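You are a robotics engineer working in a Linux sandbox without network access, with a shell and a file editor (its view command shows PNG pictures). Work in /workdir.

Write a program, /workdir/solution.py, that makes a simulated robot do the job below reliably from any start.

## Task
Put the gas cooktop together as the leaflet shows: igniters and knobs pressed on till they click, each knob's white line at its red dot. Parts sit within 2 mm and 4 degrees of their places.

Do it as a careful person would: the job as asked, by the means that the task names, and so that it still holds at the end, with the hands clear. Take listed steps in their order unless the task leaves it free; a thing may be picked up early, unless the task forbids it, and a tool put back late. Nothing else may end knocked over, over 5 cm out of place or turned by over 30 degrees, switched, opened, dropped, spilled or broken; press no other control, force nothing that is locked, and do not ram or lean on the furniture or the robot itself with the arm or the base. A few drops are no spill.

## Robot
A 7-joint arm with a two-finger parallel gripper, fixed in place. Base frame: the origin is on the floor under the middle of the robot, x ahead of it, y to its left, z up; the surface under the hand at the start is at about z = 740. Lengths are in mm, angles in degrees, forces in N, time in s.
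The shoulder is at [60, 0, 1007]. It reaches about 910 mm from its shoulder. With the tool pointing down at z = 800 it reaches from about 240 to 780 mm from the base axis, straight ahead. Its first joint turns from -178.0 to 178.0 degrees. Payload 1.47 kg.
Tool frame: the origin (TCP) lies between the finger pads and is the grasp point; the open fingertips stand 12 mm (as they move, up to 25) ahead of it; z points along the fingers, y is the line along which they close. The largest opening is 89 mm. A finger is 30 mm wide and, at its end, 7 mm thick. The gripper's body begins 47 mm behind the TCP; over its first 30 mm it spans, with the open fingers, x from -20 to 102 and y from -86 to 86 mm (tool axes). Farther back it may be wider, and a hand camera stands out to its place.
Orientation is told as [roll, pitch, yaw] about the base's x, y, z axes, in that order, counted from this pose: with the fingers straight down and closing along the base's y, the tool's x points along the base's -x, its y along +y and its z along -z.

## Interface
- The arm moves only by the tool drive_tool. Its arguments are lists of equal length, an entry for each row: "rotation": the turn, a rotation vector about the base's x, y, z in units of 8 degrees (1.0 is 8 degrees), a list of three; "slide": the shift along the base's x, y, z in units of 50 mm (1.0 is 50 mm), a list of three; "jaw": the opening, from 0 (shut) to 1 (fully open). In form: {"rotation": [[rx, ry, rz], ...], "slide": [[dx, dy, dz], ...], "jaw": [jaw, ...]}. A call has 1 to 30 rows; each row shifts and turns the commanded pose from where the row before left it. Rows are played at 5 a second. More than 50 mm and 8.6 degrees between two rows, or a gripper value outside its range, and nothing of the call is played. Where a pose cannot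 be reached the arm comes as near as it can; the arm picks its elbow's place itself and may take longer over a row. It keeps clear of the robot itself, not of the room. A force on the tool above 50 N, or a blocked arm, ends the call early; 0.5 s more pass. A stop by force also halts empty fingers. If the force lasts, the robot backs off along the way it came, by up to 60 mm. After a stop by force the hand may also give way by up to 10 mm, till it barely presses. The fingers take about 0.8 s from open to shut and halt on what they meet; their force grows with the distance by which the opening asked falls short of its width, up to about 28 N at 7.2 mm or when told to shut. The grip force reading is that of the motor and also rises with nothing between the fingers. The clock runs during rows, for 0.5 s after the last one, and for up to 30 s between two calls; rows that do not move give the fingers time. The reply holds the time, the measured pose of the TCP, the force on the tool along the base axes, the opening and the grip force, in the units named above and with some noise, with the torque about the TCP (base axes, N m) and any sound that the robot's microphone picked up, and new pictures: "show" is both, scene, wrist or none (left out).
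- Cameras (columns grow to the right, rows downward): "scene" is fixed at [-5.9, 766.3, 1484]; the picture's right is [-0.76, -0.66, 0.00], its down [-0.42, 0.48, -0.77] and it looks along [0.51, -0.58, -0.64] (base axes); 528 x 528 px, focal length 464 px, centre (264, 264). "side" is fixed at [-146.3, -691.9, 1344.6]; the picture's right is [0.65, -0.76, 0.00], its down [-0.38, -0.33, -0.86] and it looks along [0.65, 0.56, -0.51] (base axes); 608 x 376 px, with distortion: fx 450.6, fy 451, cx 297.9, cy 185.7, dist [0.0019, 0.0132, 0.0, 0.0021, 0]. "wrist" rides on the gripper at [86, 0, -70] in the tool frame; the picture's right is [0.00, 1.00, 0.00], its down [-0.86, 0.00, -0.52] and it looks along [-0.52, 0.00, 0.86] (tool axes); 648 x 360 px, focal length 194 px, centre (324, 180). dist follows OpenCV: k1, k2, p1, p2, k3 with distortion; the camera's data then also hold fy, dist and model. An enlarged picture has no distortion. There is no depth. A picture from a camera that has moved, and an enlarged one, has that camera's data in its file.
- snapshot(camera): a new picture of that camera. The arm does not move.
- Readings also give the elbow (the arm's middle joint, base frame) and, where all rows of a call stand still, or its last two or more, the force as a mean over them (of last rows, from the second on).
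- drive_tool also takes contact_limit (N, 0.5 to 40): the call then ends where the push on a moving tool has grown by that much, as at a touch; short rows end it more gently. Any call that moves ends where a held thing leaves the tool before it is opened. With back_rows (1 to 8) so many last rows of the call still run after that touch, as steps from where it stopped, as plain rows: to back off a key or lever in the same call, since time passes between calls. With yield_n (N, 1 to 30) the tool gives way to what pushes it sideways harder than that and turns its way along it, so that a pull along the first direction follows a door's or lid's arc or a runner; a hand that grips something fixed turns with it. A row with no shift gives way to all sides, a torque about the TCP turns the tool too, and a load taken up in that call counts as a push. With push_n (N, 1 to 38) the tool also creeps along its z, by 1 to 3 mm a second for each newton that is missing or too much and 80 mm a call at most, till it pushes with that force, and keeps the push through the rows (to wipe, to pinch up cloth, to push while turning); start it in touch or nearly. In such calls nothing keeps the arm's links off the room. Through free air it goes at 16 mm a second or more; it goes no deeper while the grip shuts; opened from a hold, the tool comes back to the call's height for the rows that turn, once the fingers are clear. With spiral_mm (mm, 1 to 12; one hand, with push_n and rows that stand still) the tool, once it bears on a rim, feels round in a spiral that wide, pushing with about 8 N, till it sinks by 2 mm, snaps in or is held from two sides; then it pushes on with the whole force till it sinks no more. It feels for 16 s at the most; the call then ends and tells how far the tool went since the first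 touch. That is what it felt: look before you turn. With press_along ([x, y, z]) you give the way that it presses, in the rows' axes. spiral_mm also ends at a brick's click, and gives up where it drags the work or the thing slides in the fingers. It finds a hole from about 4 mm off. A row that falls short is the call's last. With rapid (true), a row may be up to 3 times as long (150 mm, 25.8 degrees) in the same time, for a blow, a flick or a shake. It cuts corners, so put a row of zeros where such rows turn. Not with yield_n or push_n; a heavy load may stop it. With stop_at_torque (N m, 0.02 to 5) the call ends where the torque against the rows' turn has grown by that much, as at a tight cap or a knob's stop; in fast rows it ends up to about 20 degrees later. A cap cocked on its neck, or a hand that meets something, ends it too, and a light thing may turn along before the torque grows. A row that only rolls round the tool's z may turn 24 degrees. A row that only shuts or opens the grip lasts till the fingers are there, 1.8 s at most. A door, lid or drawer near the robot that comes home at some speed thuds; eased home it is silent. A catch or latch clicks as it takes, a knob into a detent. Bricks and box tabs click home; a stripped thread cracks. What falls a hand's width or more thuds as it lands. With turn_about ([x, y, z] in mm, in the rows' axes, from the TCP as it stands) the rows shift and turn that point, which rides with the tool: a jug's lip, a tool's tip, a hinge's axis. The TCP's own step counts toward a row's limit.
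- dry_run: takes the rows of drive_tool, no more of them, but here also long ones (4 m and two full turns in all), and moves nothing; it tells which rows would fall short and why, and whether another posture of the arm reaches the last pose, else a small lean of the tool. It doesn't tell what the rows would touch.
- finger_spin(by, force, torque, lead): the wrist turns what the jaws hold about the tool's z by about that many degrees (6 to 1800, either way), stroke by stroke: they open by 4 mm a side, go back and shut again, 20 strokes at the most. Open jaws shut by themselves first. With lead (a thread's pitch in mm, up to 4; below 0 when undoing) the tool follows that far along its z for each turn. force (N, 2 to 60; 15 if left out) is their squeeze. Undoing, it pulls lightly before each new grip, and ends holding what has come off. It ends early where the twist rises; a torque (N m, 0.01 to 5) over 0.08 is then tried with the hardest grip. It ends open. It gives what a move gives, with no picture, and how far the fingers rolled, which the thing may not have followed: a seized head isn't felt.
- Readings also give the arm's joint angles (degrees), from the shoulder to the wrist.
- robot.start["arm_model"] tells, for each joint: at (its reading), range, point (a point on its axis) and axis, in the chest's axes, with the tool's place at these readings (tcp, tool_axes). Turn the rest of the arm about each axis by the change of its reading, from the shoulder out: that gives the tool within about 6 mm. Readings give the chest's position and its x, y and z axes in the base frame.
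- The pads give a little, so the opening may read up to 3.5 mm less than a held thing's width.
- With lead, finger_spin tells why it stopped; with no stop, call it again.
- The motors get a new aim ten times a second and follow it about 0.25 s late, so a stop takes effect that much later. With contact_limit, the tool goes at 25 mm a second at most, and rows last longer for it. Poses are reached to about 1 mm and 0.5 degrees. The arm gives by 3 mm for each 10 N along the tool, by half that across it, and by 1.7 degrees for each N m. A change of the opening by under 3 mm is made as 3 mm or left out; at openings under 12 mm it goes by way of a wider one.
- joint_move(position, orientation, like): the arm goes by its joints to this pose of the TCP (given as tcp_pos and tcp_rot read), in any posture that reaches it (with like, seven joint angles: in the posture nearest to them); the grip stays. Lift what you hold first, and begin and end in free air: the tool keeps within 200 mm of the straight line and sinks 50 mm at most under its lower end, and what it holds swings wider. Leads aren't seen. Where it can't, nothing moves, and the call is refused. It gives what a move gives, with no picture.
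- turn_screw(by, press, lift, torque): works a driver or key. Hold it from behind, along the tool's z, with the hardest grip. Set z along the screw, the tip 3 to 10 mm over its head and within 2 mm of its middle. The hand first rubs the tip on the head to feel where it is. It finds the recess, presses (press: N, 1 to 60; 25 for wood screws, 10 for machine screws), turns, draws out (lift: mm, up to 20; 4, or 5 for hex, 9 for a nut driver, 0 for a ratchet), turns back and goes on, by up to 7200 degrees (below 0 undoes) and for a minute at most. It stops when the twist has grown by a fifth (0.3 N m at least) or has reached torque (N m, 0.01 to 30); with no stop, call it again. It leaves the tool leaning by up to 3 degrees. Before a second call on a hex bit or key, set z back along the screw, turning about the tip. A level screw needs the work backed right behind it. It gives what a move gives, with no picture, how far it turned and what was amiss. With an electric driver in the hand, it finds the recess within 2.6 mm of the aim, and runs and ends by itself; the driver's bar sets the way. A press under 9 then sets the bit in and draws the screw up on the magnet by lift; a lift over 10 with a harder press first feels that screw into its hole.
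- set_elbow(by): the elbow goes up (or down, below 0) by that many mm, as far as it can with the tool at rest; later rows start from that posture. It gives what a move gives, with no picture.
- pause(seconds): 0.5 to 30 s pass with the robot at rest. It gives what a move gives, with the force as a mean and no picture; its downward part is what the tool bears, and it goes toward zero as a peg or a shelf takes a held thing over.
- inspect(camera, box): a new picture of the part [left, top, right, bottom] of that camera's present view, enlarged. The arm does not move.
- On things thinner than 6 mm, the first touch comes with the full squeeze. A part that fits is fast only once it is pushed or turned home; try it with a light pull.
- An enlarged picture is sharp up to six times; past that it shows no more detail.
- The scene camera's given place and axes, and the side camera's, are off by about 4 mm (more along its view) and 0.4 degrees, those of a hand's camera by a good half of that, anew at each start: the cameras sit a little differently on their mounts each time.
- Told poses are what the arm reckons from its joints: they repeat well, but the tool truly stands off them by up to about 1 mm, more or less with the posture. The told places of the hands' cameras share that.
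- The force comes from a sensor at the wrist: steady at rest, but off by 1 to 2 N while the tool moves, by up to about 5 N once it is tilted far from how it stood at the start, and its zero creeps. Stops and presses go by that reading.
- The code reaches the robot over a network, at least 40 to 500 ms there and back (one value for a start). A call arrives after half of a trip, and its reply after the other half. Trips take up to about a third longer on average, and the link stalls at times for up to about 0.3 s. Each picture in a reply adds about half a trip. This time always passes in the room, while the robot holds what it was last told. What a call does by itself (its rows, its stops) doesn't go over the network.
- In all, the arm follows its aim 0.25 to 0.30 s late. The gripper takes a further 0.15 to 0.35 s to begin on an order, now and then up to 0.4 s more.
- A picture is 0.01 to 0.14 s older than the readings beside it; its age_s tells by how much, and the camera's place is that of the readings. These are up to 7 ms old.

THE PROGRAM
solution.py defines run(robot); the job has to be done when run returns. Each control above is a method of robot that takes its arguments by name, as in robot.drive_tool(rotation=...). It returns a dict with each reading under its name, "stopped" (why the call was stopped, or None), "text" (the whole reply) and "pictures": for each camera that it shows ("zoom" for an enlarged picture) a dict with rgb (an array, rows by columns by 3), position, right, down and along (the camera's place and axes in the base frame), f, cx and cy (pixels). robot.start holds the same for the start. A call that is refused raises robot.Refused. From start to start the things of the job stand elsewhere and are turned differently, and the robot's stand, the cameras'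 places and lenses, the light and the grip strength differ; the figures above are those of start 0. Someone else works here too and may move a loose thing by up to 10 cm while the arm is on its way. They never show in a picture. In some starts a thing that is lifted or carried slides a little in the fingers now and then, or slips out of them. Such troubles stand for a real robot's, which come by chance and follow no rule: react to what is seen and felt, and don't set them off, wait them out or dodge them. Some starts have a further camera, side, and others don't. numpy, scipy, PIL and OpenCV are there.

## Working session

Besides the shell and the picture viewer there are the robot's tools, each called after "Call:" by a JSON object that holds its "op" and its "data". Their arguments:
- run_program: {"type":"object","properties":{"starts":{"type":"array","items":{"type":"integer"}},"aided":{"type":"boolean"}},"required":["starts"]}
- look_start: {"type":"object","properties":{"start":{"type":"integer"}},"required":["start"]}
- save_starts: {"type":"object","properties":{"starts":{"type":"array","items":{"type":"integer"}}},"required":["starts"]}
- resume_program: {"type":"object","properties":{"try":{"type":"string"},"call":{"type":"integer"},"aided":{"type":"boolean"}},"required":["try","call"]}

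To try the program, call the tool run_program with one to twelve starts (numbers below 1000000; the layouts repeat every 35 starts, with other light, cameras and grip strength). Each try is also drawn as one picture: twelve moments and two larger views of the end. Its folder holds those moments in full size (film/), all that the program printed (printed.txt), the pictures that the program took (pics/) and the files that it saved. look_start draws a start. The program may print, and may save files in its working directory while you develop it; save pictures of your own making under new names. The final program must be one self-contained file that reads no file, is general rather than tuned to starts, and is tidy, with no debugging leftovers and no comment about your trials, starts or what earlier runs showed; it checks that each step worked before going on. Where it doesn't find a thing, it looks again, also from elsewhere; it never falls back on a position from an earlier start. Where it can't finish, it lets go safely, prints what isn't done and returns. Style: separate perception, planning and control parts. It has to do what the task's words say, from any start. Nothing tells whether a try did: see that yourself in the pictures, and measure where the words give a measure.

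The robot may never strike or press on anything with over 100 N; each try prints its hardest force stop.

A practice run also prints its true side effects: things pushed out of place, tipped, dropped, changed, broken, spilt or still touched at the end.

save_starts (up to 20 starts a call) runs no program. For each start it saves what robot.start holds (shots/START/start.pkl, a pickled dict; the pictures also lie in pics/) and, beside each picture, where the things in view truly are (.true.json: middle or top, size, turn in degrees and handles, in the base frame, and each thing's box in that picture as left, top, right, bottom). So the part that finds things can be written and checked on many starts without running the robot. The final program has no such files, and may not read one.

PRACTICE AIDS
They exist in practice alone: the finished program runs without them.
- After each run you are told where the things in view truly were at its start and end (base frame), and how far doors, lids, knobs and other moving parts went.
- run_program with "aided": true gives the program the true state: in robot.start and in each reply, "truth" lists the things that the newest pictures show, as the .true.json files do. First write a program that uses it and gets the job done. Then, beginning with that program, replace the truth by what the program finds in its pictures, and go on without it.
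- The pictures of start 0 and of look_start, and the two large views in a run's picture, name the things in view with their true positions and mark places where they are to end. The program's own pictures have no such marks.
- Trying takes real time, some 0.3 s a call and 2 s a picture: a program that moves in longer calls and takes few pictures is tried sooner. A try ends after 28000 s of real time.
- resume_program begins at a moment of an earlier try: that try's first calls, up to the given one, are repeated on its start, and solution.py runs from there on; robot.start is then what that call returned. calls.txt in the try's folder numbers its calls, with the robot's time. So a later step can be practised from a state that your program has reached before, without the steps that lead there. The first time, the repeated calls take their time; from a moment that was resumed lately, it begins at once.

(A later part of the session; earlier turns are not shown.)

Call:
{"op": "run_program", "data": {"starts": [105,106,107,108,109,110,111,112,113,114,115,116]}}

```text
start 105: the program ran to its end; ended at 971 s after 515 calls; force stops 0; side effects: none; picture: runs/048_start105/film.png
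truly, at the start (base frame, mm): large burner base middle [473.0, 380.0, 749.0], turned -119.0 degrees; large burner crown middle [464.0, 528.0, 749.0], turned -164.0 degrees; large burner cap middle [361.0, 513.0, 747.0], turned -141.0 degrees; pan support middle [701.0, 439.0, 766.0], turned -6.0 degrees; knob seal middle [388.0, -149.0, 744.0], turned 103.0 degrees; knob collar middle [380.0, 6.0, 745.0], turned 168.0 degrees; small burner base middle [483.0, -366.0, 749.0], turned 165.0 degrees; small burner crown middle [596.0, -382.0, 749.0], turned -91.0 degrees; small burner cap middle [382.0, -449.0, 747.0], turned 179.0 degrees; pan support middle [783.0, -391.0, 766.0], turned -47.0 degrees; knob seal middle [392.0, 196.0, 744.0], turned -81.0 degrees; knob collar middle [369.0, -253.0, 745.0], turned 128.0 degrees; igniter middle [331.0, 174.0, 744.0], turned -79.0 degrees; burner knob middle [353.0, 377.0, 753.0], turned 28.0 degrees; igniter middle [396.0, 107.0, 744.0], turned 97.0 degrees; burner knob middle [386.0, 266.0, 753.0], turned 172.0 degrees
truly, at the end (base frame, mm): large burner base middle [571.0, 192.0, 788.0], turned -90.0 degrees; large burner crown middle [571.0, 192.0, 799.0], turned 166.0 degrees; large burner cap middle [570.0, 192.0, 809.0], turned 179.0 degrees; pan support middle [570.0, 192.0, 805.0], turned 90.0 degrees; knob seal middle [510.0, -153.0, 783.0], turned 104.0 degrees; knob collar middle [510.0, -153.0, 784.0], turned 149.0 degrees; small burner base middle [570.0, 2.0, 788.0], turned -91.0 degrees; small burner crown middle [571.0, 2.0, 799.0], turned -51.0 degrees; small burner cap middle [571.0, 2.0, 809.0], turned -132.0 degrees; pan support middle [570.0, 2.0, 805.0], turned 90.0 degrees; knob collar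 middle [631.0, -153.0, 784.0], turned 158.0 degrees; burner knob middle [630.0, -153.0, 802.0], turned -90.0 degrees; burner knob middle [510.0, -153.0, 802.0], turned -90.0 degrees; gas cooktop middle [570.0, 42.0, 770.0], turned -90.0 degrees; cooktop leaflet middle [834.0, 34.0, 873.0], turned -91.0 degrees
The cooktop is put together.

start 106: the program ran to its end; ended at 970 s after 556 calls; force stops 0; side effects: none; picture: runs/048_start106/film.png
truly, at the start (base frame, mm): large burner base middle [586.0, -36.0, 749.0], turned 130.0 degrees; large burner crown middle [780.0, -28.0, 749.0], turned -81.0 degrees; large burner cap middle [687.0, 33.0, 747.0], turned 116.0 degrees; pan support middle [839.0, -224.0, 766.0], turned 86.0 degrees; knob seal middle [208.0, -314.0, 744.0], turned 114.0 degrees; knob collar middle [32.0, -670.0, 745.0], turned -132.0 degrees; small burner base middle [130.0, -606.0, 749.0], turned -155.0 degrees; small burner crown middle [-65.0, -541.0, 749.0], turned 163.0 degrees; small burner cap middle [64.0, -503.0, 747.0], turned 72.0 degrees; pan support middle [293.0, -787.0, 766.0], turned 78.0 degrees; knob seal middle [104.0, -447.0, 744.0], turned 69.0 degrees; knob collar middle [154.0, -362.0, 745.0], turned 69.0 degrees; igniter middle [359.0, -202.0, 744.0], turned -146.0 degrees; burner knob middle [470.0, -77.0, 753.0], turned -48.0 degrees; igniter middle [237.0, -280.0, 744.0], turned -90.0 degrees; burner knob middle [410.0, -105.0, 753.0], turned 158.0 degrees
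truly, at the end (base frame, mm): large burner base middle [540.0, -268.0, 788.0], turned -135.0 degrees; large burner crown middle [539.0, -268.0, 799.0], turned -110.0 degrees; large burner cap middle [539.0, -267.0, 809.0], turned 85.0 degrees; pan support middle [539.0, -267.0, 805.0], turned 135.0 degrees; knob seal middle [337.0, -554.0, 783.0], turned 111.0 degrees; knob collar middle [336.0, -554.0, 784.0], turned -101.0 degrees; small burner base middle [405.0, -402.0, 788.0], turned -135.0 degrees; small burner crown middle [405.0, -402.0, 799.0], turned -137.0 degrees; small burner cap middle [405.0, -402.0, 809.0], turned 112.0 degrees; pan support middle [405.0, -401.0, 805.0], turned 45.0 degrees; knob seal middle [253.0, -469.0, 783.0], turned 70.0 degrees; knob collar middle [253.0, -469.0, 784.0], turned 79.0 degrees; burner knob middle [252.0, -469.0, 802.0], turned -135.0 degrees; igniter middle [429.0, -426.0, 795.0], turned -71.0 degrees; burner knob middle [337.0, -554.0, 802.0], turned -135.0 degrees; gas cooktop middle [433.0, -373.0, 770.0], turned -135.0 degrees
large burner crown: it slipped out of the fingers
The cooktop is put together.

start 107: the program ran to its end; ended at 986 s after 548 calls; force stops 0; side effects: none; picture: runs/048_start107/film.png
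truly, at the start (base frame, mm): large burner base middle [529.0, 404.0, 749.0], turned -90.0 degrees; large burner crown middle [487.0, 577.0, 749.0], turned 134.0 degrees; large burner cap middle [408.0, 430.0, 747.0], turned 31.0 degrees; pan support middle [738.0, 421.0, 766.0], turned -14.0 degrees; knob seal middle [426.0, 47.0, 744.0], turned 10.0 degrees; knob collar middle [413.0, -124.0, 745.0], turned -63.0 degrees; small burner base middle [535.0, -290.0, 749.0], turned -62.0 degrees; small burner crown middle [437.0, -412.0, 749.0], turned 91.0 degrees; small burner cap middle [410.0, -335.0, 747.0], turned -4.0 degrees; pan support middle [739.0, -353.0, 766.0], turned 38.0 degrees; knob seal middle [380.0, -5.0, 744.0], turned -76.0 degrees; knob collar middle [428.0, -256.0, 745.0], turned -102.0 degrees; igniter middle [404.0, 184.0, 744.0], turned -95.0 degrees; burner knob middle [431.0, 320.0, 753.0], turned -45.0 degrees; igniter middle [453.0, 51.0, 744.0], turned 180.0 degrees; burner knob middle [423.0, 246.0, 753.0], turned -42.0 degrees
truly, at the end (base frame, mm): large burner base middle [621.0, 192.0, 788.0], turned -89.0 degrees; large burner crown middle [621.0, 191.0, 799.0], turned 105.0 degrees; large burner cap middle [621.0, 191.0, 809.0], turned 1.0 degrees; pan support middle [621.0, 192.0, 805.0], turned 0.0 degrees; knob seal middle [561.0, -153.0, 783.0], turned 69.0 degrees; knob collar middle [561.0, -153.0, 784.0], turned -63.0 degrees; small burner base middle [620.0, 3.0, 788.0], turned -90.0 degrees; small burner crown middle [620.0, 2.0, 799.0], turned 141.0 degrees; small burner cap middle [621.0, 2.0, 809.0], turned 35.0 degrees; pan support middle [621.0, 2.0, 805.0], turned 90.0 degrees; knob seal middle [680.0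, -153.0, 783.0], turned -86.0 degrees; knob collar middle [681.0, -153.0, 784.0], turned -82.0 degrees; igniter middle [654.0, 2.0, 795.0], turned -79.0 degrees; burner knob middle [560.0, -153.0, 802.0], turned -90.0 degrees; igniter middle [660.0, 192.0, 795.0], turned -95.0 degrees; burner knob middle [680.0, -153.0, 802.0], turned -90.0 degrees
igniter: it no longer shows where it lay
The cooktop is put together.

start 108: the program ran to its end; ended at 1016 s after 561 calls; force stops 0; side effects: none; picture: runs/048_start108/film.png
truly, at the start (base frame, mm): large burner base middle [548.0, 380.0, 749.0], turned -95.0 degrees; large burner crown middle [426.0, 477.0, 749.0], turned -81.0 degrees; large burner cap middle [436.0, 373.0, 747.0], turned 153.0 degrees; pan support middle [763.0, 413.0, 766.0], turned 59.0 degrees; knob seal middle [415.0, -3.0, 744.0], turned -42.0 degrees; knob collar middle [428.0, -147.0, 745.0], turned -105.0 degrees; small burner base middle [555.0, -398.0, 749.0], turned 107.0 degrees; small burner crown middle [563.0, -512.0, 749.0], turned 135.0 degrees; small burner cap middle [422.0, -360.0, 747.0], turned -99.0 degrees; pan support middle [786.0, -398.0, 766.0], turned 9.0 degrees; knob seal middle [400.0, -68.0, 744.0], turned 106.0 degrees; knob collar middle [384.0, -275.0, 745.0], turned -157.0 degrees; igniter middle [372.0, 127.0, 744.0], turned 31.0 degrees; burner knob middle [404.0, 257.0, 753.0], turned 27.0 degrees; igniter middle [388.0, 83.0, 744.0], turned -43.0 degrees; burner knob middle [419.0, 179.0, 753.0], turned 174.0 degrees
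truly, at the end (base frame, mm): large burner base middle [620.0, 142.0, 788.0], turned -89.0 degrees; large burner crown middle [620.0, 142.0, 799.0], turned -119.0 degrees; large burner cap middle [620.0, 142.0, 809.0], turned 113.0 degrees; pan support middle [620.0, 142.0, 805.0], turned 90.0 degrees; knob seal middle [560.0, -204.0, 783.0], turned -143.0 degrees; knob collar middle [681.0, -203.0, 784.0], turned -106.0 degrees; small burner base middle [621.0, -49.0, 788.0], turned -91.0 degrees; small burner crown middle [620.0, -48.0, 799.0], turned 178.0 degrees; small burner cap middle [620.0, -48.0, 809.0], turned -59.0 degrees; pan support middle [621.0, -49.0, 805.0], turned 0.0 degrees; knob seal middle [680.0, -203.0, 783.0], turned 103.0 degrees; knob collar middle [561.0, -204.0, 784.0], turned -138.0 degrees; igniter middle [660.0, 142.0, 795.0], turned -27.0 degrees; burner knob middle [680.0, -203.0, 802.0], turned -90.0 degrees; igniter middle [654.0, -48.0, 795.0], turned 49.0 degrees; burner knob middle [560.0, -203.0, 802.0], turned -90.0 degrees
small burner crown: the fingers did not get hold of it
pan support: it has slid too far in the fingers
The cooktop is put together.

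start 109: the program ran to its end; ended at 1102 s after 586 calls; force stops 0; side effects: none; picture: runs/048_start109/film.png
truly, at the start (base frame, mm): large burner base middle [75.0, 602.0, 749.0], turned -57.0 degrees; large burner crown middle [-101.0, 642.0, 749.0], turned 93.0 degrees; large burner cap middle [-28.0, 542.0, 747.0], turned 66.0 degrees; pan support middle [177.0, 798.0, 766.0], turned 82.0 degrees; knob seal middle [290.0, 210.0, 744.0], turned -45.0 degrees; knob collar middle [349.0, 179.0, 745.0], turned -75.0 degrees; small burner base middle [483.0, 82.0, 749.0], turned -121.0 degrees; small burner crown middle [529.0, -50.0, 749.0], turned 156.0 degrees; small burner cap middle [592.0, 148.0, 747.0], turned 143.0 degrees; pan support middle [780.0, 329.0, 766.0], turned 50.0 degrees; knob seal middle [245.0, 316.0, 744.0], turned -46.0 degrees; knob collar middle [601.0, -9.0, 745.0], turned 161.0 degrees; igniter middle [125.0, 351.0, 744.0], turned 102.0 degrees; burner knob middle [43.0, 475.0, 753.0], turned -58.0 degrees; igniter middle [234.0, 276.0, 744.0], turned -64.0 degrees; burner knob middle [70.0, 409.0, 753.0], turned 95.0 degrees
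truly, at the end (base frame, mm): large burner base middle [273.0, 545.0, 788.0], turned -45.0 degrees; large burner crown middle [273.0, 545.0, 799.0], turned 53.0 degrees; large burner cap middle [273.0, 545.0, 809.0], turned 35.0 degrees; pan support middle [273.0, 546.0, 805.0], turned 46.0 degrees; knob seal middle [562.0, 347.0, 783.0], turned -45.0 degrees; knob collar middle [478.0, 261.0, 784.0], turned -75.0 degrees; small burner base middle [409.0, 412.0, 788.0], turned -45.0 degrees; small burner crown middle [408.0, 412.0, 799.0], turned -154.0 degrees; small burner cap middle [408.0, 412.0, 809.0], turned 173.0 degrees; pan support middle [409.0, 413.0, 805.0], turned 136.0 degrees; knob seal middle [478.0, 261.0, 783.0], turned -25.0 degrees; knob collar middle [562.0, 346.0, 784.0], turned -149.0 degrees; burner knob middle [561.0, 347.0, 802.0], turned -44.0 degrees; burner knob middle [477.0, 261.0, 802.0], turned -44.0 degrees; gas cooktop middle [380.0, 440.0, 770.0], turned -44.0 degrees; cooktop leaflet middle [576.0, 613.0, 873.0], turned -44.0 degrees
igniter: the fingers did not get hold of it
igniter: there was no room to grip it
The cooktop is put together.

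start 110: the program ran to its end; ended at 931 s after 532 calls; force stops 0; side effects: none; picture: runs/048_start110/film.png
truly, at the start (base frame, mm): large burner base middle [54.0, 617.0, 749.0], turned -3.0 degrees; large burner crown middle [-52.0, 700.0, 749.0], turned -106.0 degrees; large burner cap middle [-89.0, 579.0, 747.0], turned 13.0 degrees; pan support middle [174.0, 776.0, 766.0], turned 64.0 degrees; knob seal middle [451.0, 87.0, 744.0], turned -116.0 degrees; knob collar middle [527.0, 34.0, 745.0], turned 128.0 degrees; small burner base middle [570.0, 153.0, 749.0], turned -37.0 degrees; small burner crown middle [624.0, -30.0, 749.0], turned -84.0 degrees; small burner cap middle [650.0, 77.0, 747.0], turned -128.0 degrees; pan support middle [761.0, 251.0, 766.0], turned 52.0 degrees; knob seal middle [284.0, 199.0, 744.0], turned -178.0 degrees; knob collar middle [372.0, 160.0, 745.0], turned 159.0 degrees; igniter middle [220.0, 265.0, 744.0], turned 116.0 degrees; burner knob middle [5.0, 508.0, 753.0], turned -75.0 degrees; igniter middle [200.0, 323.0, 765.0], turned -45.0 degrees; burner knob middle [108.0, 432.0, 753.0], turned -165.0 degrees
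truly, at the end (base frame, mm): large burner base middle [268.0, 539.0, 788.0], turned -44.0 degrees; large burner crown middle [268.0, 539.0, 799.0], turned -137.0 degrees; large burner cap middle [268.0, 539.0, 809.0], turned -27.0 degrees; pan support middle [267.0, 538.0, 805.0], turned 135.0 degrees; knob seal middle [554.0, 338.0, 783.0], turned -100.0 degrees; knob collar middle [554.0, 338.0, 784.0], turned 158.0 degrees; small burner base middle [403.0, 405.0, 788.0], turned -45.0 degrees; small burner crown middle [402.0, 405.0, 799.0], turned -34.0 degrees; small burner cap middle [402.0, 405.0, 809.0], turned -88.0 degrees; pan support middle [402.0, 405.0, 805.0], turned 45.0 degrees; knob seal middle [469.0, 253.0, 783.0], turned 168.0 degrees; knob collar middle [468.0, 254.0, 784.0], turned 169.0 degrees; igniter middle [295.0, 567.0, 795.0], turned 113.0 degrees; burner knob middle [469.0, 253.0, 802.0], turned -44.0 degrees; igniter middle [426.0, 429.0, 795.0], turned -64.0 degrees; burner knob middle [554.0, 337.0, 802.0], turned -45.0 degrees
large burner base: it no longer shows where it lay
large burner base: it slipped out of the fingers
The cooktop is put together.

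start 111: the program ran to its end; ended at 1047 s after 537 calls; force stops 0; side effects: none; picture: runs/048_start111/film.png
truly, at the start (base frame, mm): large burner base middle [482.0, 397.0, 749.0], turned -90.0 degrees; large burner crown middle [468.0, 513.0, 749.0], turned 55.0 degrees; large burner cap middle [373.0, 421.0, 747.0], turned -77.0 degrees; pan support middle [741.0, 439.0, 766.0], turned 162.0 degrees; knob seal middle [350.0, 10.0, 744.0], turned -11.0 degrees; knob collar middle [380.0, -278.0, 745.0], turned -166.0 degrees; small burner base middle [526.0, -394.0, 749.0], turned -54.0 degrees; small burner crown middle [372.0, -441.0, 749.0], turned 79.0 degrees; small burner cap middle [305.0, -80.0, 747.0], turned 114.0 degrees; pan support middle [799.0, -358.0, 766.0], turned -109.0 degrees; knob seal middle [370.0, -55.0, 744.0], turned -82.0 degrees; knob collar middle [381.0, -188.0, 745.0], turned -97.0 degrees; igniter middle [337.0, 60.0, 744.0], turned -177.0 degrees; burner knob middle [387.0, 260.0, 753.0], turned 82.0 degrees; igniter middle [337.0, 115.0, 744.0], turned 2.0 degrees; burner knob middle [351.0, 181.0, 753.0], turned -7.0 degrees
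truly, at the end (base frame, mm): large burner base middle [571.0, 192.0, 788.0], turned -90.0 degrees; large burner crown middle [571.0, 192.0, 799.0], turned 25.0 degrees; large burner cap middle [571.0, 192.0, 809.0], turned -104.0 degrees; pan support middle [571.0, 1.0, 805.0], turned 90.0 degrees; knob seal middle [511.0, -153.0, 783.0], turned -20.0 degrees; knob collar middle [630.0, -153.0, 784.0], turned -136.0 degrees; small burner base middle [571.0, 2.0, 788.0], turned -90.0 degrees; small burner crown middle [571.0, 2.0, 799.0], turned 124.0 degrees; small burner cap middle [570.0, 2.0, 809.0], turned 134.0 degrees; pan support middle [571.0, 192.0, 805.0], turned 0.0 degrees; knob seal middle [631.0, -153.0, 783.0], turned -82.0 degrees; knob collar middle [511.0, -154.0, 784.0], turned -87.0 degrees; igniter middle [604.0, 2.0, 795.0], turned 95.0 degrees; burner knob middle [630.0, -153.0, 802.0], turned -90.0 degrees; igniter middle [610.0, 192.0, 795.0], turned 102.0 degrees; burner knob middle [510.0, -153.0, 802.0], turned -90.0 degrees
pan support: it has slid too far in the fingers
The cooktop is put together.

start 112: the program ran to its end; ended at 1205 s after 649 calls; force stops 0; side effects: none; picture: runs/048_start112/film.png
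truly, at the start (base frame, mm): large burner base middle [170.0, 583.0, 749.0], turned -75.0 degrees; large burner crown middle [-49.0, 547.0, 749.0], turned -20.0 degrees; large burner cap middle [76.0, 479.0, 747.0], turned -127.0 degrees; pan support middle [283.0, 773.0, 766.0], turned -4.0 degrees; knob seal middle [509.0, 3.0, 744.0], turned 55.0 degrees; knob collar middle [412.0, 90.0, 745.0], turned -33.0 degrees; small burner base middle [703.0, 98.0, 749.0], turned -38.0 degrees; small burner crown middle [748.0, -23.0, 749.0], turned 88.0 degrees; small burner cap middle [615.0, 10.0, 747.0], turned -58.0 degrees; pan support middle [823.0, 210.0, 766.0], turned 43.0 degrees; knob seal middle [320.0, 204.0, 744.0], turned 48.0 degrees; knob collar middle [629.0, -112.0, 745.0], turned -129.0 degrees; igniter middle [270.0, 166.0, 744.0], turned -90.0 degrees; burner knob middle [125.0, 388.0, 753.0], turned -152.0 degrees; igniter middle [296.0, 269.0, 744.0], turned -70.0 degrees; burner knob middle [214.0, 326.0, 753.0], turned 94.0 degrees
truly, at the end (base frame, mm): large burner base middle [347.0, 478.0, 788.0], turned -45.0 degrees; large burner crown middle [347.0, 478.0, 799.0], turned -70.0 degrees; large burner cap middle [348.0, 477.0, 809.0], turned -157.0 degrees; pan support middle [482.0, 343.0, 805.0], turned -135.0 degrees; knob seal middle [549.0, 191.0, 783.0], turned 71.0 degrees; knob collar middle [549.0, 192.0, 784.0], turned -23.0 degrees; small burner base middle [482.0, 344.0, 788.0], turned -45.0 degrees; small burner crown middle [482.0, 344.0, 799.0], turned 127.0 degrees; small burner cap middle [482.0, 344.0, 809.0], turned -28.0 degrees; pan support middle [347.0, 478.0, 805.0], turned 135.0 degrees; knob seal middle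 [634.0, 277.0, 783.0], turned 5.0 degrees; knob collar middle [635.0, 277.0, 784.0], turned -122.0 degrees; igniter middle [375.0, 506.0, 795.0], turned 103.0 degrees; burner knob middle [634.0, 276.0, 802.0], turned -45.0 degrees; igniter middle [506.0, 367.0, 795.0], turned -160.0 degrees; burner knob middle [549.0, 191.0, 802.0], turned -45.0 degrees
igniter: it no longer shows where it lay
igniter: there was no room to grip it
igniter: it slipped out of the fingers
large burner base: it slipped out of the fingers
small burner base: it slipped out of the fingers
burner knob: it slipped out of the fingers
The cooktop is put together.

start 113: the program ran to its end; ended at 886 s after 507 calls; force stops 0; side effects: none; picture: runs/048_start113/film.png
truly, at the start (base frame, mm): large burner base middle [115.0, 550.0, 749.0], turned -92.0 degrees; large burner crown middle [53.0, 669.0, 749.0], turned -117.0 degrees; large burner cap middle [-7.0, 493.0, 747.0], turned -148.0 degrees; pan support middle [319.0, 807.0, 766.0], turned 174.0 degrees; knob seal middle [312.0, 170.0, 744.0], turned -158.0 degrees; knob collar middle [417.0, 108.0, 745.0], turned -43.0 degrees; small burner base middle [603.0, 44.0, 749.0], turned -42.0 degrees; small burner crown middle [764.0, 17.0, 749.0], turned 154.0 degrees; small burner cap middle [612.0, -116.0, 747.0], turned -135.0 degrees; pan support middle [864.0, 216.0, 766.0], turned 7.0 degrees; knob seal middle [340.0, 208.0, 744.0], turned -144.0 degrees; knob collar middle [551.0, -39.0, 745.0], turned -110.0 degrees; igniter middle [242.0, 192.0, 744.0], turned -48.0 degrees; burner knob middle [67.0, 432.0, 753.0], turned -154.0 degrees; igniter middle [271.0, 252.0, 765.0], turned -45.0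 degrees; burner knob middle [213.0, 328.0, 753.0], turned -17.0 degrees
truly, at the end (base frame, mm): large burner base middle [338.0, 469.0, 788.0], turned -45.0 degrees; large burner crown middle [339.0, 469.0, 799.0], turned -157.0 degrees; large burner cap middle [339.0, 469.0, 809.0], turned 173.0 degrees; pan support middle [473.0, 335.0, 805.0], turned 45.0 degrees; knob seal middle [625.0, 267.0, 783.0], turned -168.0 degrees; knob collar middle [625.0, 267.0, 784.0], turned -33.0 degrees; small burner base middle [473.0, 334.0, 788.0], turned -45.0 degrees; small burner crown middle [473.0, 334.0, 799.0], turned -175.0 degrees; small burner cap middle [473.0, 334.0, 809.0], turned -85.0 degrees; pan support middle [338.0, 468.0, 805.0], turned 135.0 degrees; knob seal middle [540.0, 182.0, 783.0], turned -155.0 degrees; knob collar middle [540.0, 182.0, 784.0], turned -79.0 degrees; igniter middle [366.0, 496.0, 795.0], turned 101.0 degrees; burner knob middle [540.0, 182.0, 802.0], turned -45.0 degrees; igniter middle [496.0, 358.0, 795.0], turned -65.0 degrees; burner knob middle [624.0, 267.0, 802.0], turned -45.0 degrees
large burner base: it no longer shows where it lay
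The cooktop is put together.

start 114: the program ran to its end; ended at 1118 s after 523 calls; force stops 0; side effects: none; picture: runs/048_start114/film.png
truly, at the start (base frame, mm): large burner base middle [462.0, 343.0, 749.0], turned 68.0 degrees; large burner crown middle [471.0, 481.0, 749.0], turned 86.0 degrees; large burner cap middle [374.0, 465.0, 747.0], turned 170.0 degrees; pan support middle [752.0, 377.0, 766.0], turned 178.0 degrees; knob seal middle [386.0, -2.0, 744.0], turned 95.0 degrees; knob collar middle [344.0, -131.0, 745.0], turned 9.0 degrees; small burner base middle [488.0, -341.0, 749.0], turned -98.0 degrees; small burner crown middle [512.0, -471.0, 749.0], turned -1.0 degrees; small burner cap middle [366.0, -356.0, 747.0], turned 179.0 degrees; pan support middle [693.0, -392.0, 766.0], turned -37.0 degrees; knob seal middle [344.0, -51.0, 744.0], turned 74.0 degrees; knob collar middle [409.0, -440.0, 745.0], turned 8.0 degrees; igniter middle [338.0, 83.0, 744.0], turned 0.0 degrees; burner knob middle [371.0, 204.0, 753.0], turned 45.0 degrees; igniter middle [337.0, 2.0, 744.0], turned 170.0 degrees; burner knob middle [346.0, 132.0, 753.0], turned -94.0 degrees
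truly, at the end (base frame, mm): large burner base middle [571.0, 142.0, 788.0], turned -90.0 degrees; large burner crown middle [570.0, 142.0, 799.0], turned 56.0 degrees; large burner cap middle [570.0, 142.0, 809.0], turned 130.0 degrees; pan support middle [570.0, -48.0, 805.0], turned 90.0 degrees; knob seal middle [511.0, -203.0, 783.0], turned 127.0 degrees; knob collar middle [630.0, -203.0, 784.0], turned 9.0 degrees; small burner base middle [571.0, -48.0, 788.0], turned -90.0 degrees; small burner crown middle [570.0, -48.0, 799.0], turned 39.0 degrees; small burner cap middle [570.0, -48.0, 809.0], turned -141.0 degrees; pan support middle [571.0, 141.0, 805.0], turned 0.0 degrees; knob seal middle [631.0, -203.0, 783.0], turned 67.0 degrees; knob collar middle [511.0, -204.0, 784.0], turned 39.0 degrees; igniter middle [604.0, -48.0, 795.0], turned -26.0 degrees; burner knob middle [510.0, -203.0, 802.0], turned -90.0 degrees; igniter middle [610.0, 142.0, 795.0], turned 64.0 degrees; burner knob middle [630.0, -203.0, 802.0], turned -90.0 degrees
The cooktop is put together.

start 115: the program ran to its end; ended at 1096 s after 596 calls; force stops 0; side effects: none; picture: runs/048_start115/film.png
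truly, at the start (base frame, mm): large burner base middle [576.0, 412.0, 749.0], turned -104.0 degrees; large burner crown middle [437.0, 397.0, 749.0], turned -5.0 degrees; large burner cap middle [421.0, 494.0, 747.0], turned -134.0 degrees; pan support middle [753.0, 415.0, 766.0], turned 9.0 degrees; knob seal middle [402.0, -266.0, 744.0], turned 41.0 degrees; knob collar middle [374.0, -128.0, 745.0], turned -63.0 degrees; small burner base middle [587.0, -287.0, 749.0], turned -67.0 degrees; small burner crown middle [574.0, -408.0, 749.0], turned 101.0 degrees; small burner cap middle [389.0, -360.0, 747.0], turned 34.0 degrees; pan support middle [769.0, -369.0, 766.0], turned -97.0 degrees; knob seal middle [360.0, 43.0, 744.0], turned 89.0 degrees; knob collar middle [334.0, -216.0, 745.0], turned 75.0 degrees; igniter middle [370.0, 132.0, 765.0], turned -90.0 degrees; burner knob middle [378.0, 288.0, 753.0], turned 166.0 degrees; igniter middle [370.0, 87.0, 765.0], turned -90.0 degrees; burner knob middle [348.0, 196.0, 753.0], turned -166.0 degrees
truly, at the end (base frame, mm): large burner base middle [571.0, 192.0, 788.0], turned -89.0 degrees; large burner crown middle [571.0, 192.0, 799.0], turned -43.0 degrees; large burner cap middle [571.0, 193.0, 809.0], turned -164.0 degrees; pan support middle [570.0, 193.0, 805.0], turned 90.0 degrees; knob seal middle [630.0, -152.0, 783.0], turned 65.0 degrees; knob collar middle [510.0, -152.0, 784.0], turned -63.0 degrees; small burner base middle [571.0, 3.0, 788.0], turned -90.0 degrees; small burner crown middle [571.0, 3.0, 799.0], turned 141.0 degrees; small burner cap middle [571.0, 3.0, 809.0], turned 84.0 degrees; pan support middle [571.0, 2.0, 805.0], turned 0.0 degrees; knob seal middle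 [510.0, -153.0, 783.0], turned -20.0 degrees; knob collar middle [630.0, -152.0, 784.0], turned 98.0 degrees; igniter middle [610.0, 192.0, 795.0], turned -89.0 degrees; burner knob middle [630.0, -153.0, 802.0], turned -90.0 degrees; igniter middle [604.0, 2.0, 795.0], turned -110.0 degrees; burner knob middle [510.0, -153.0, 802.0], turned -90.0 degrees
large burner crown: it no longer shows where it lay
knob seal: it has slid too far in the fingers
pan support: it slipped out of the fingers
pan support: it has slid too far in the fingers
The cooktop is put together.

start 116: the program ran to its end; ended at 1071 s after 578 calls; force stops 0; side effects: none; picture: runs/048_start116/film.png
truly, at the start (base frame, mm): large burner base middle [419.0, 399.0, 749.0], turned -93.0 degrees; large burner crown middle [456.0, 512.0, 749.0], turned -136.0 degrees; large burner cap middle [352.0, 512.0, 747.0], turned -136.0 degrees; pan support middle [668.0, 417.0, 766.0], turned 166.0 degrees; knob seal middle [357.0, -4.0, 744.0], turned 34.0 degrees; knob collar middle [373.0, -118.0, 745.0], turned -177.0 degrees; small burner base middle [512.0, -331.0, 749.0], turned -87.0 degrees; small burner crown middle [540.0, -466.0, 749.0], turned -8.0 degrees; small burner cap middle [347.0, -354.0, 747.0], turned -159.0 degrees; pan support middle [830.0, -325.0, 766.0], turned -172.0 degrees; knob seal middle [325.0, 89.0, 744.0], turned 101.0 degrees; knob collar middle [367.0, -238.0, 745.0], turned 52.0 degrees; igniter middle [400.0, 128.0, 744.0], turned 110.0 degrees; burner knob middle [362.0, 293.0, 753.0], turned -53.0 degrees; igniter middle [377.0, 45.0, 744.0], turned 62.0 degrees; burner knob middle [351.0, 225.0, 753.0], turned -143.0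 degrees
truly, at the end (base frame, mm): large burner base middle [570.0, 191.0, 788.0], turned -91.0 degrees; large burner crown middle [570.0, 191.0, 799.0], turned -166.0 degrees; large burner cap middle [570.0, 192.0, 809.0], turned -175.0 degrees; pan support middle [571.0, 192.0, 805.0], turned 90.0 degrees; knob seal middle [511.0, -153.0, 783.0], turned 25.0 degrees; knob collar middle [511.0, -153.0, 784.0], turned -177.0 degrees; small burner base middle [571.0, 2.0, 788.0], turned -90.0 degrees; small burner crown middle [571.0, 2.0, 799.0], turned 32.0 degrees; small burner cap middle [570.0, 3.0, 809.0], turned -108.0 degrees; pan support middle [570.0, 2.0, 805.0], turned 90.0 degrees; knob seal middle [630.0, -153.0, 783.0], turned 70.0 degrees; knob collar middle [630.0, -153.0, 784.0], turned 78.0 degrees; burner knob middle [630.0, -153.0, 802.0], turned -90.0 degrees; burner knob middle [510.0, -153.0, 802.0], turned -90.0 degrees; gas cooktop middle [570.0, 42.0, 770.0], turned -90.0 degrees; cooktop leaflet middle [840.0, 18.0, 873.0], turned -90.0 degrees
knob collar: it slipped out of the fingers
pan support: it has slid too far in the fingers
The cooktop is put together.
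```

```bash
cd /workdir && python - <<'E'
from PIL import Image, ImageDraw
import glob
rows=[]
for s in (105,106,109,116):
    fs=sorted(glob.glob(f'runs/048_start{s}/pics/*.png'))[-4:]
    rows.append([(s,f) for f in fs])
W,H=486,270
im=Image.new('RGB',(4*W,4*H))
for r,row in enumerate(rows):
    for c,(s,f) in enumerate(row):
        p=Image.open(f).convert('RGB').resize((W,H)); ImageDraw.Draw(p).text((3,3),f'{s} '+f.split('/')[-1],fill=(255,255,0)); im.paste(p,(c*W,r*H))
im.save('/tmp/a.png')
E
```

```text
(no output)
```

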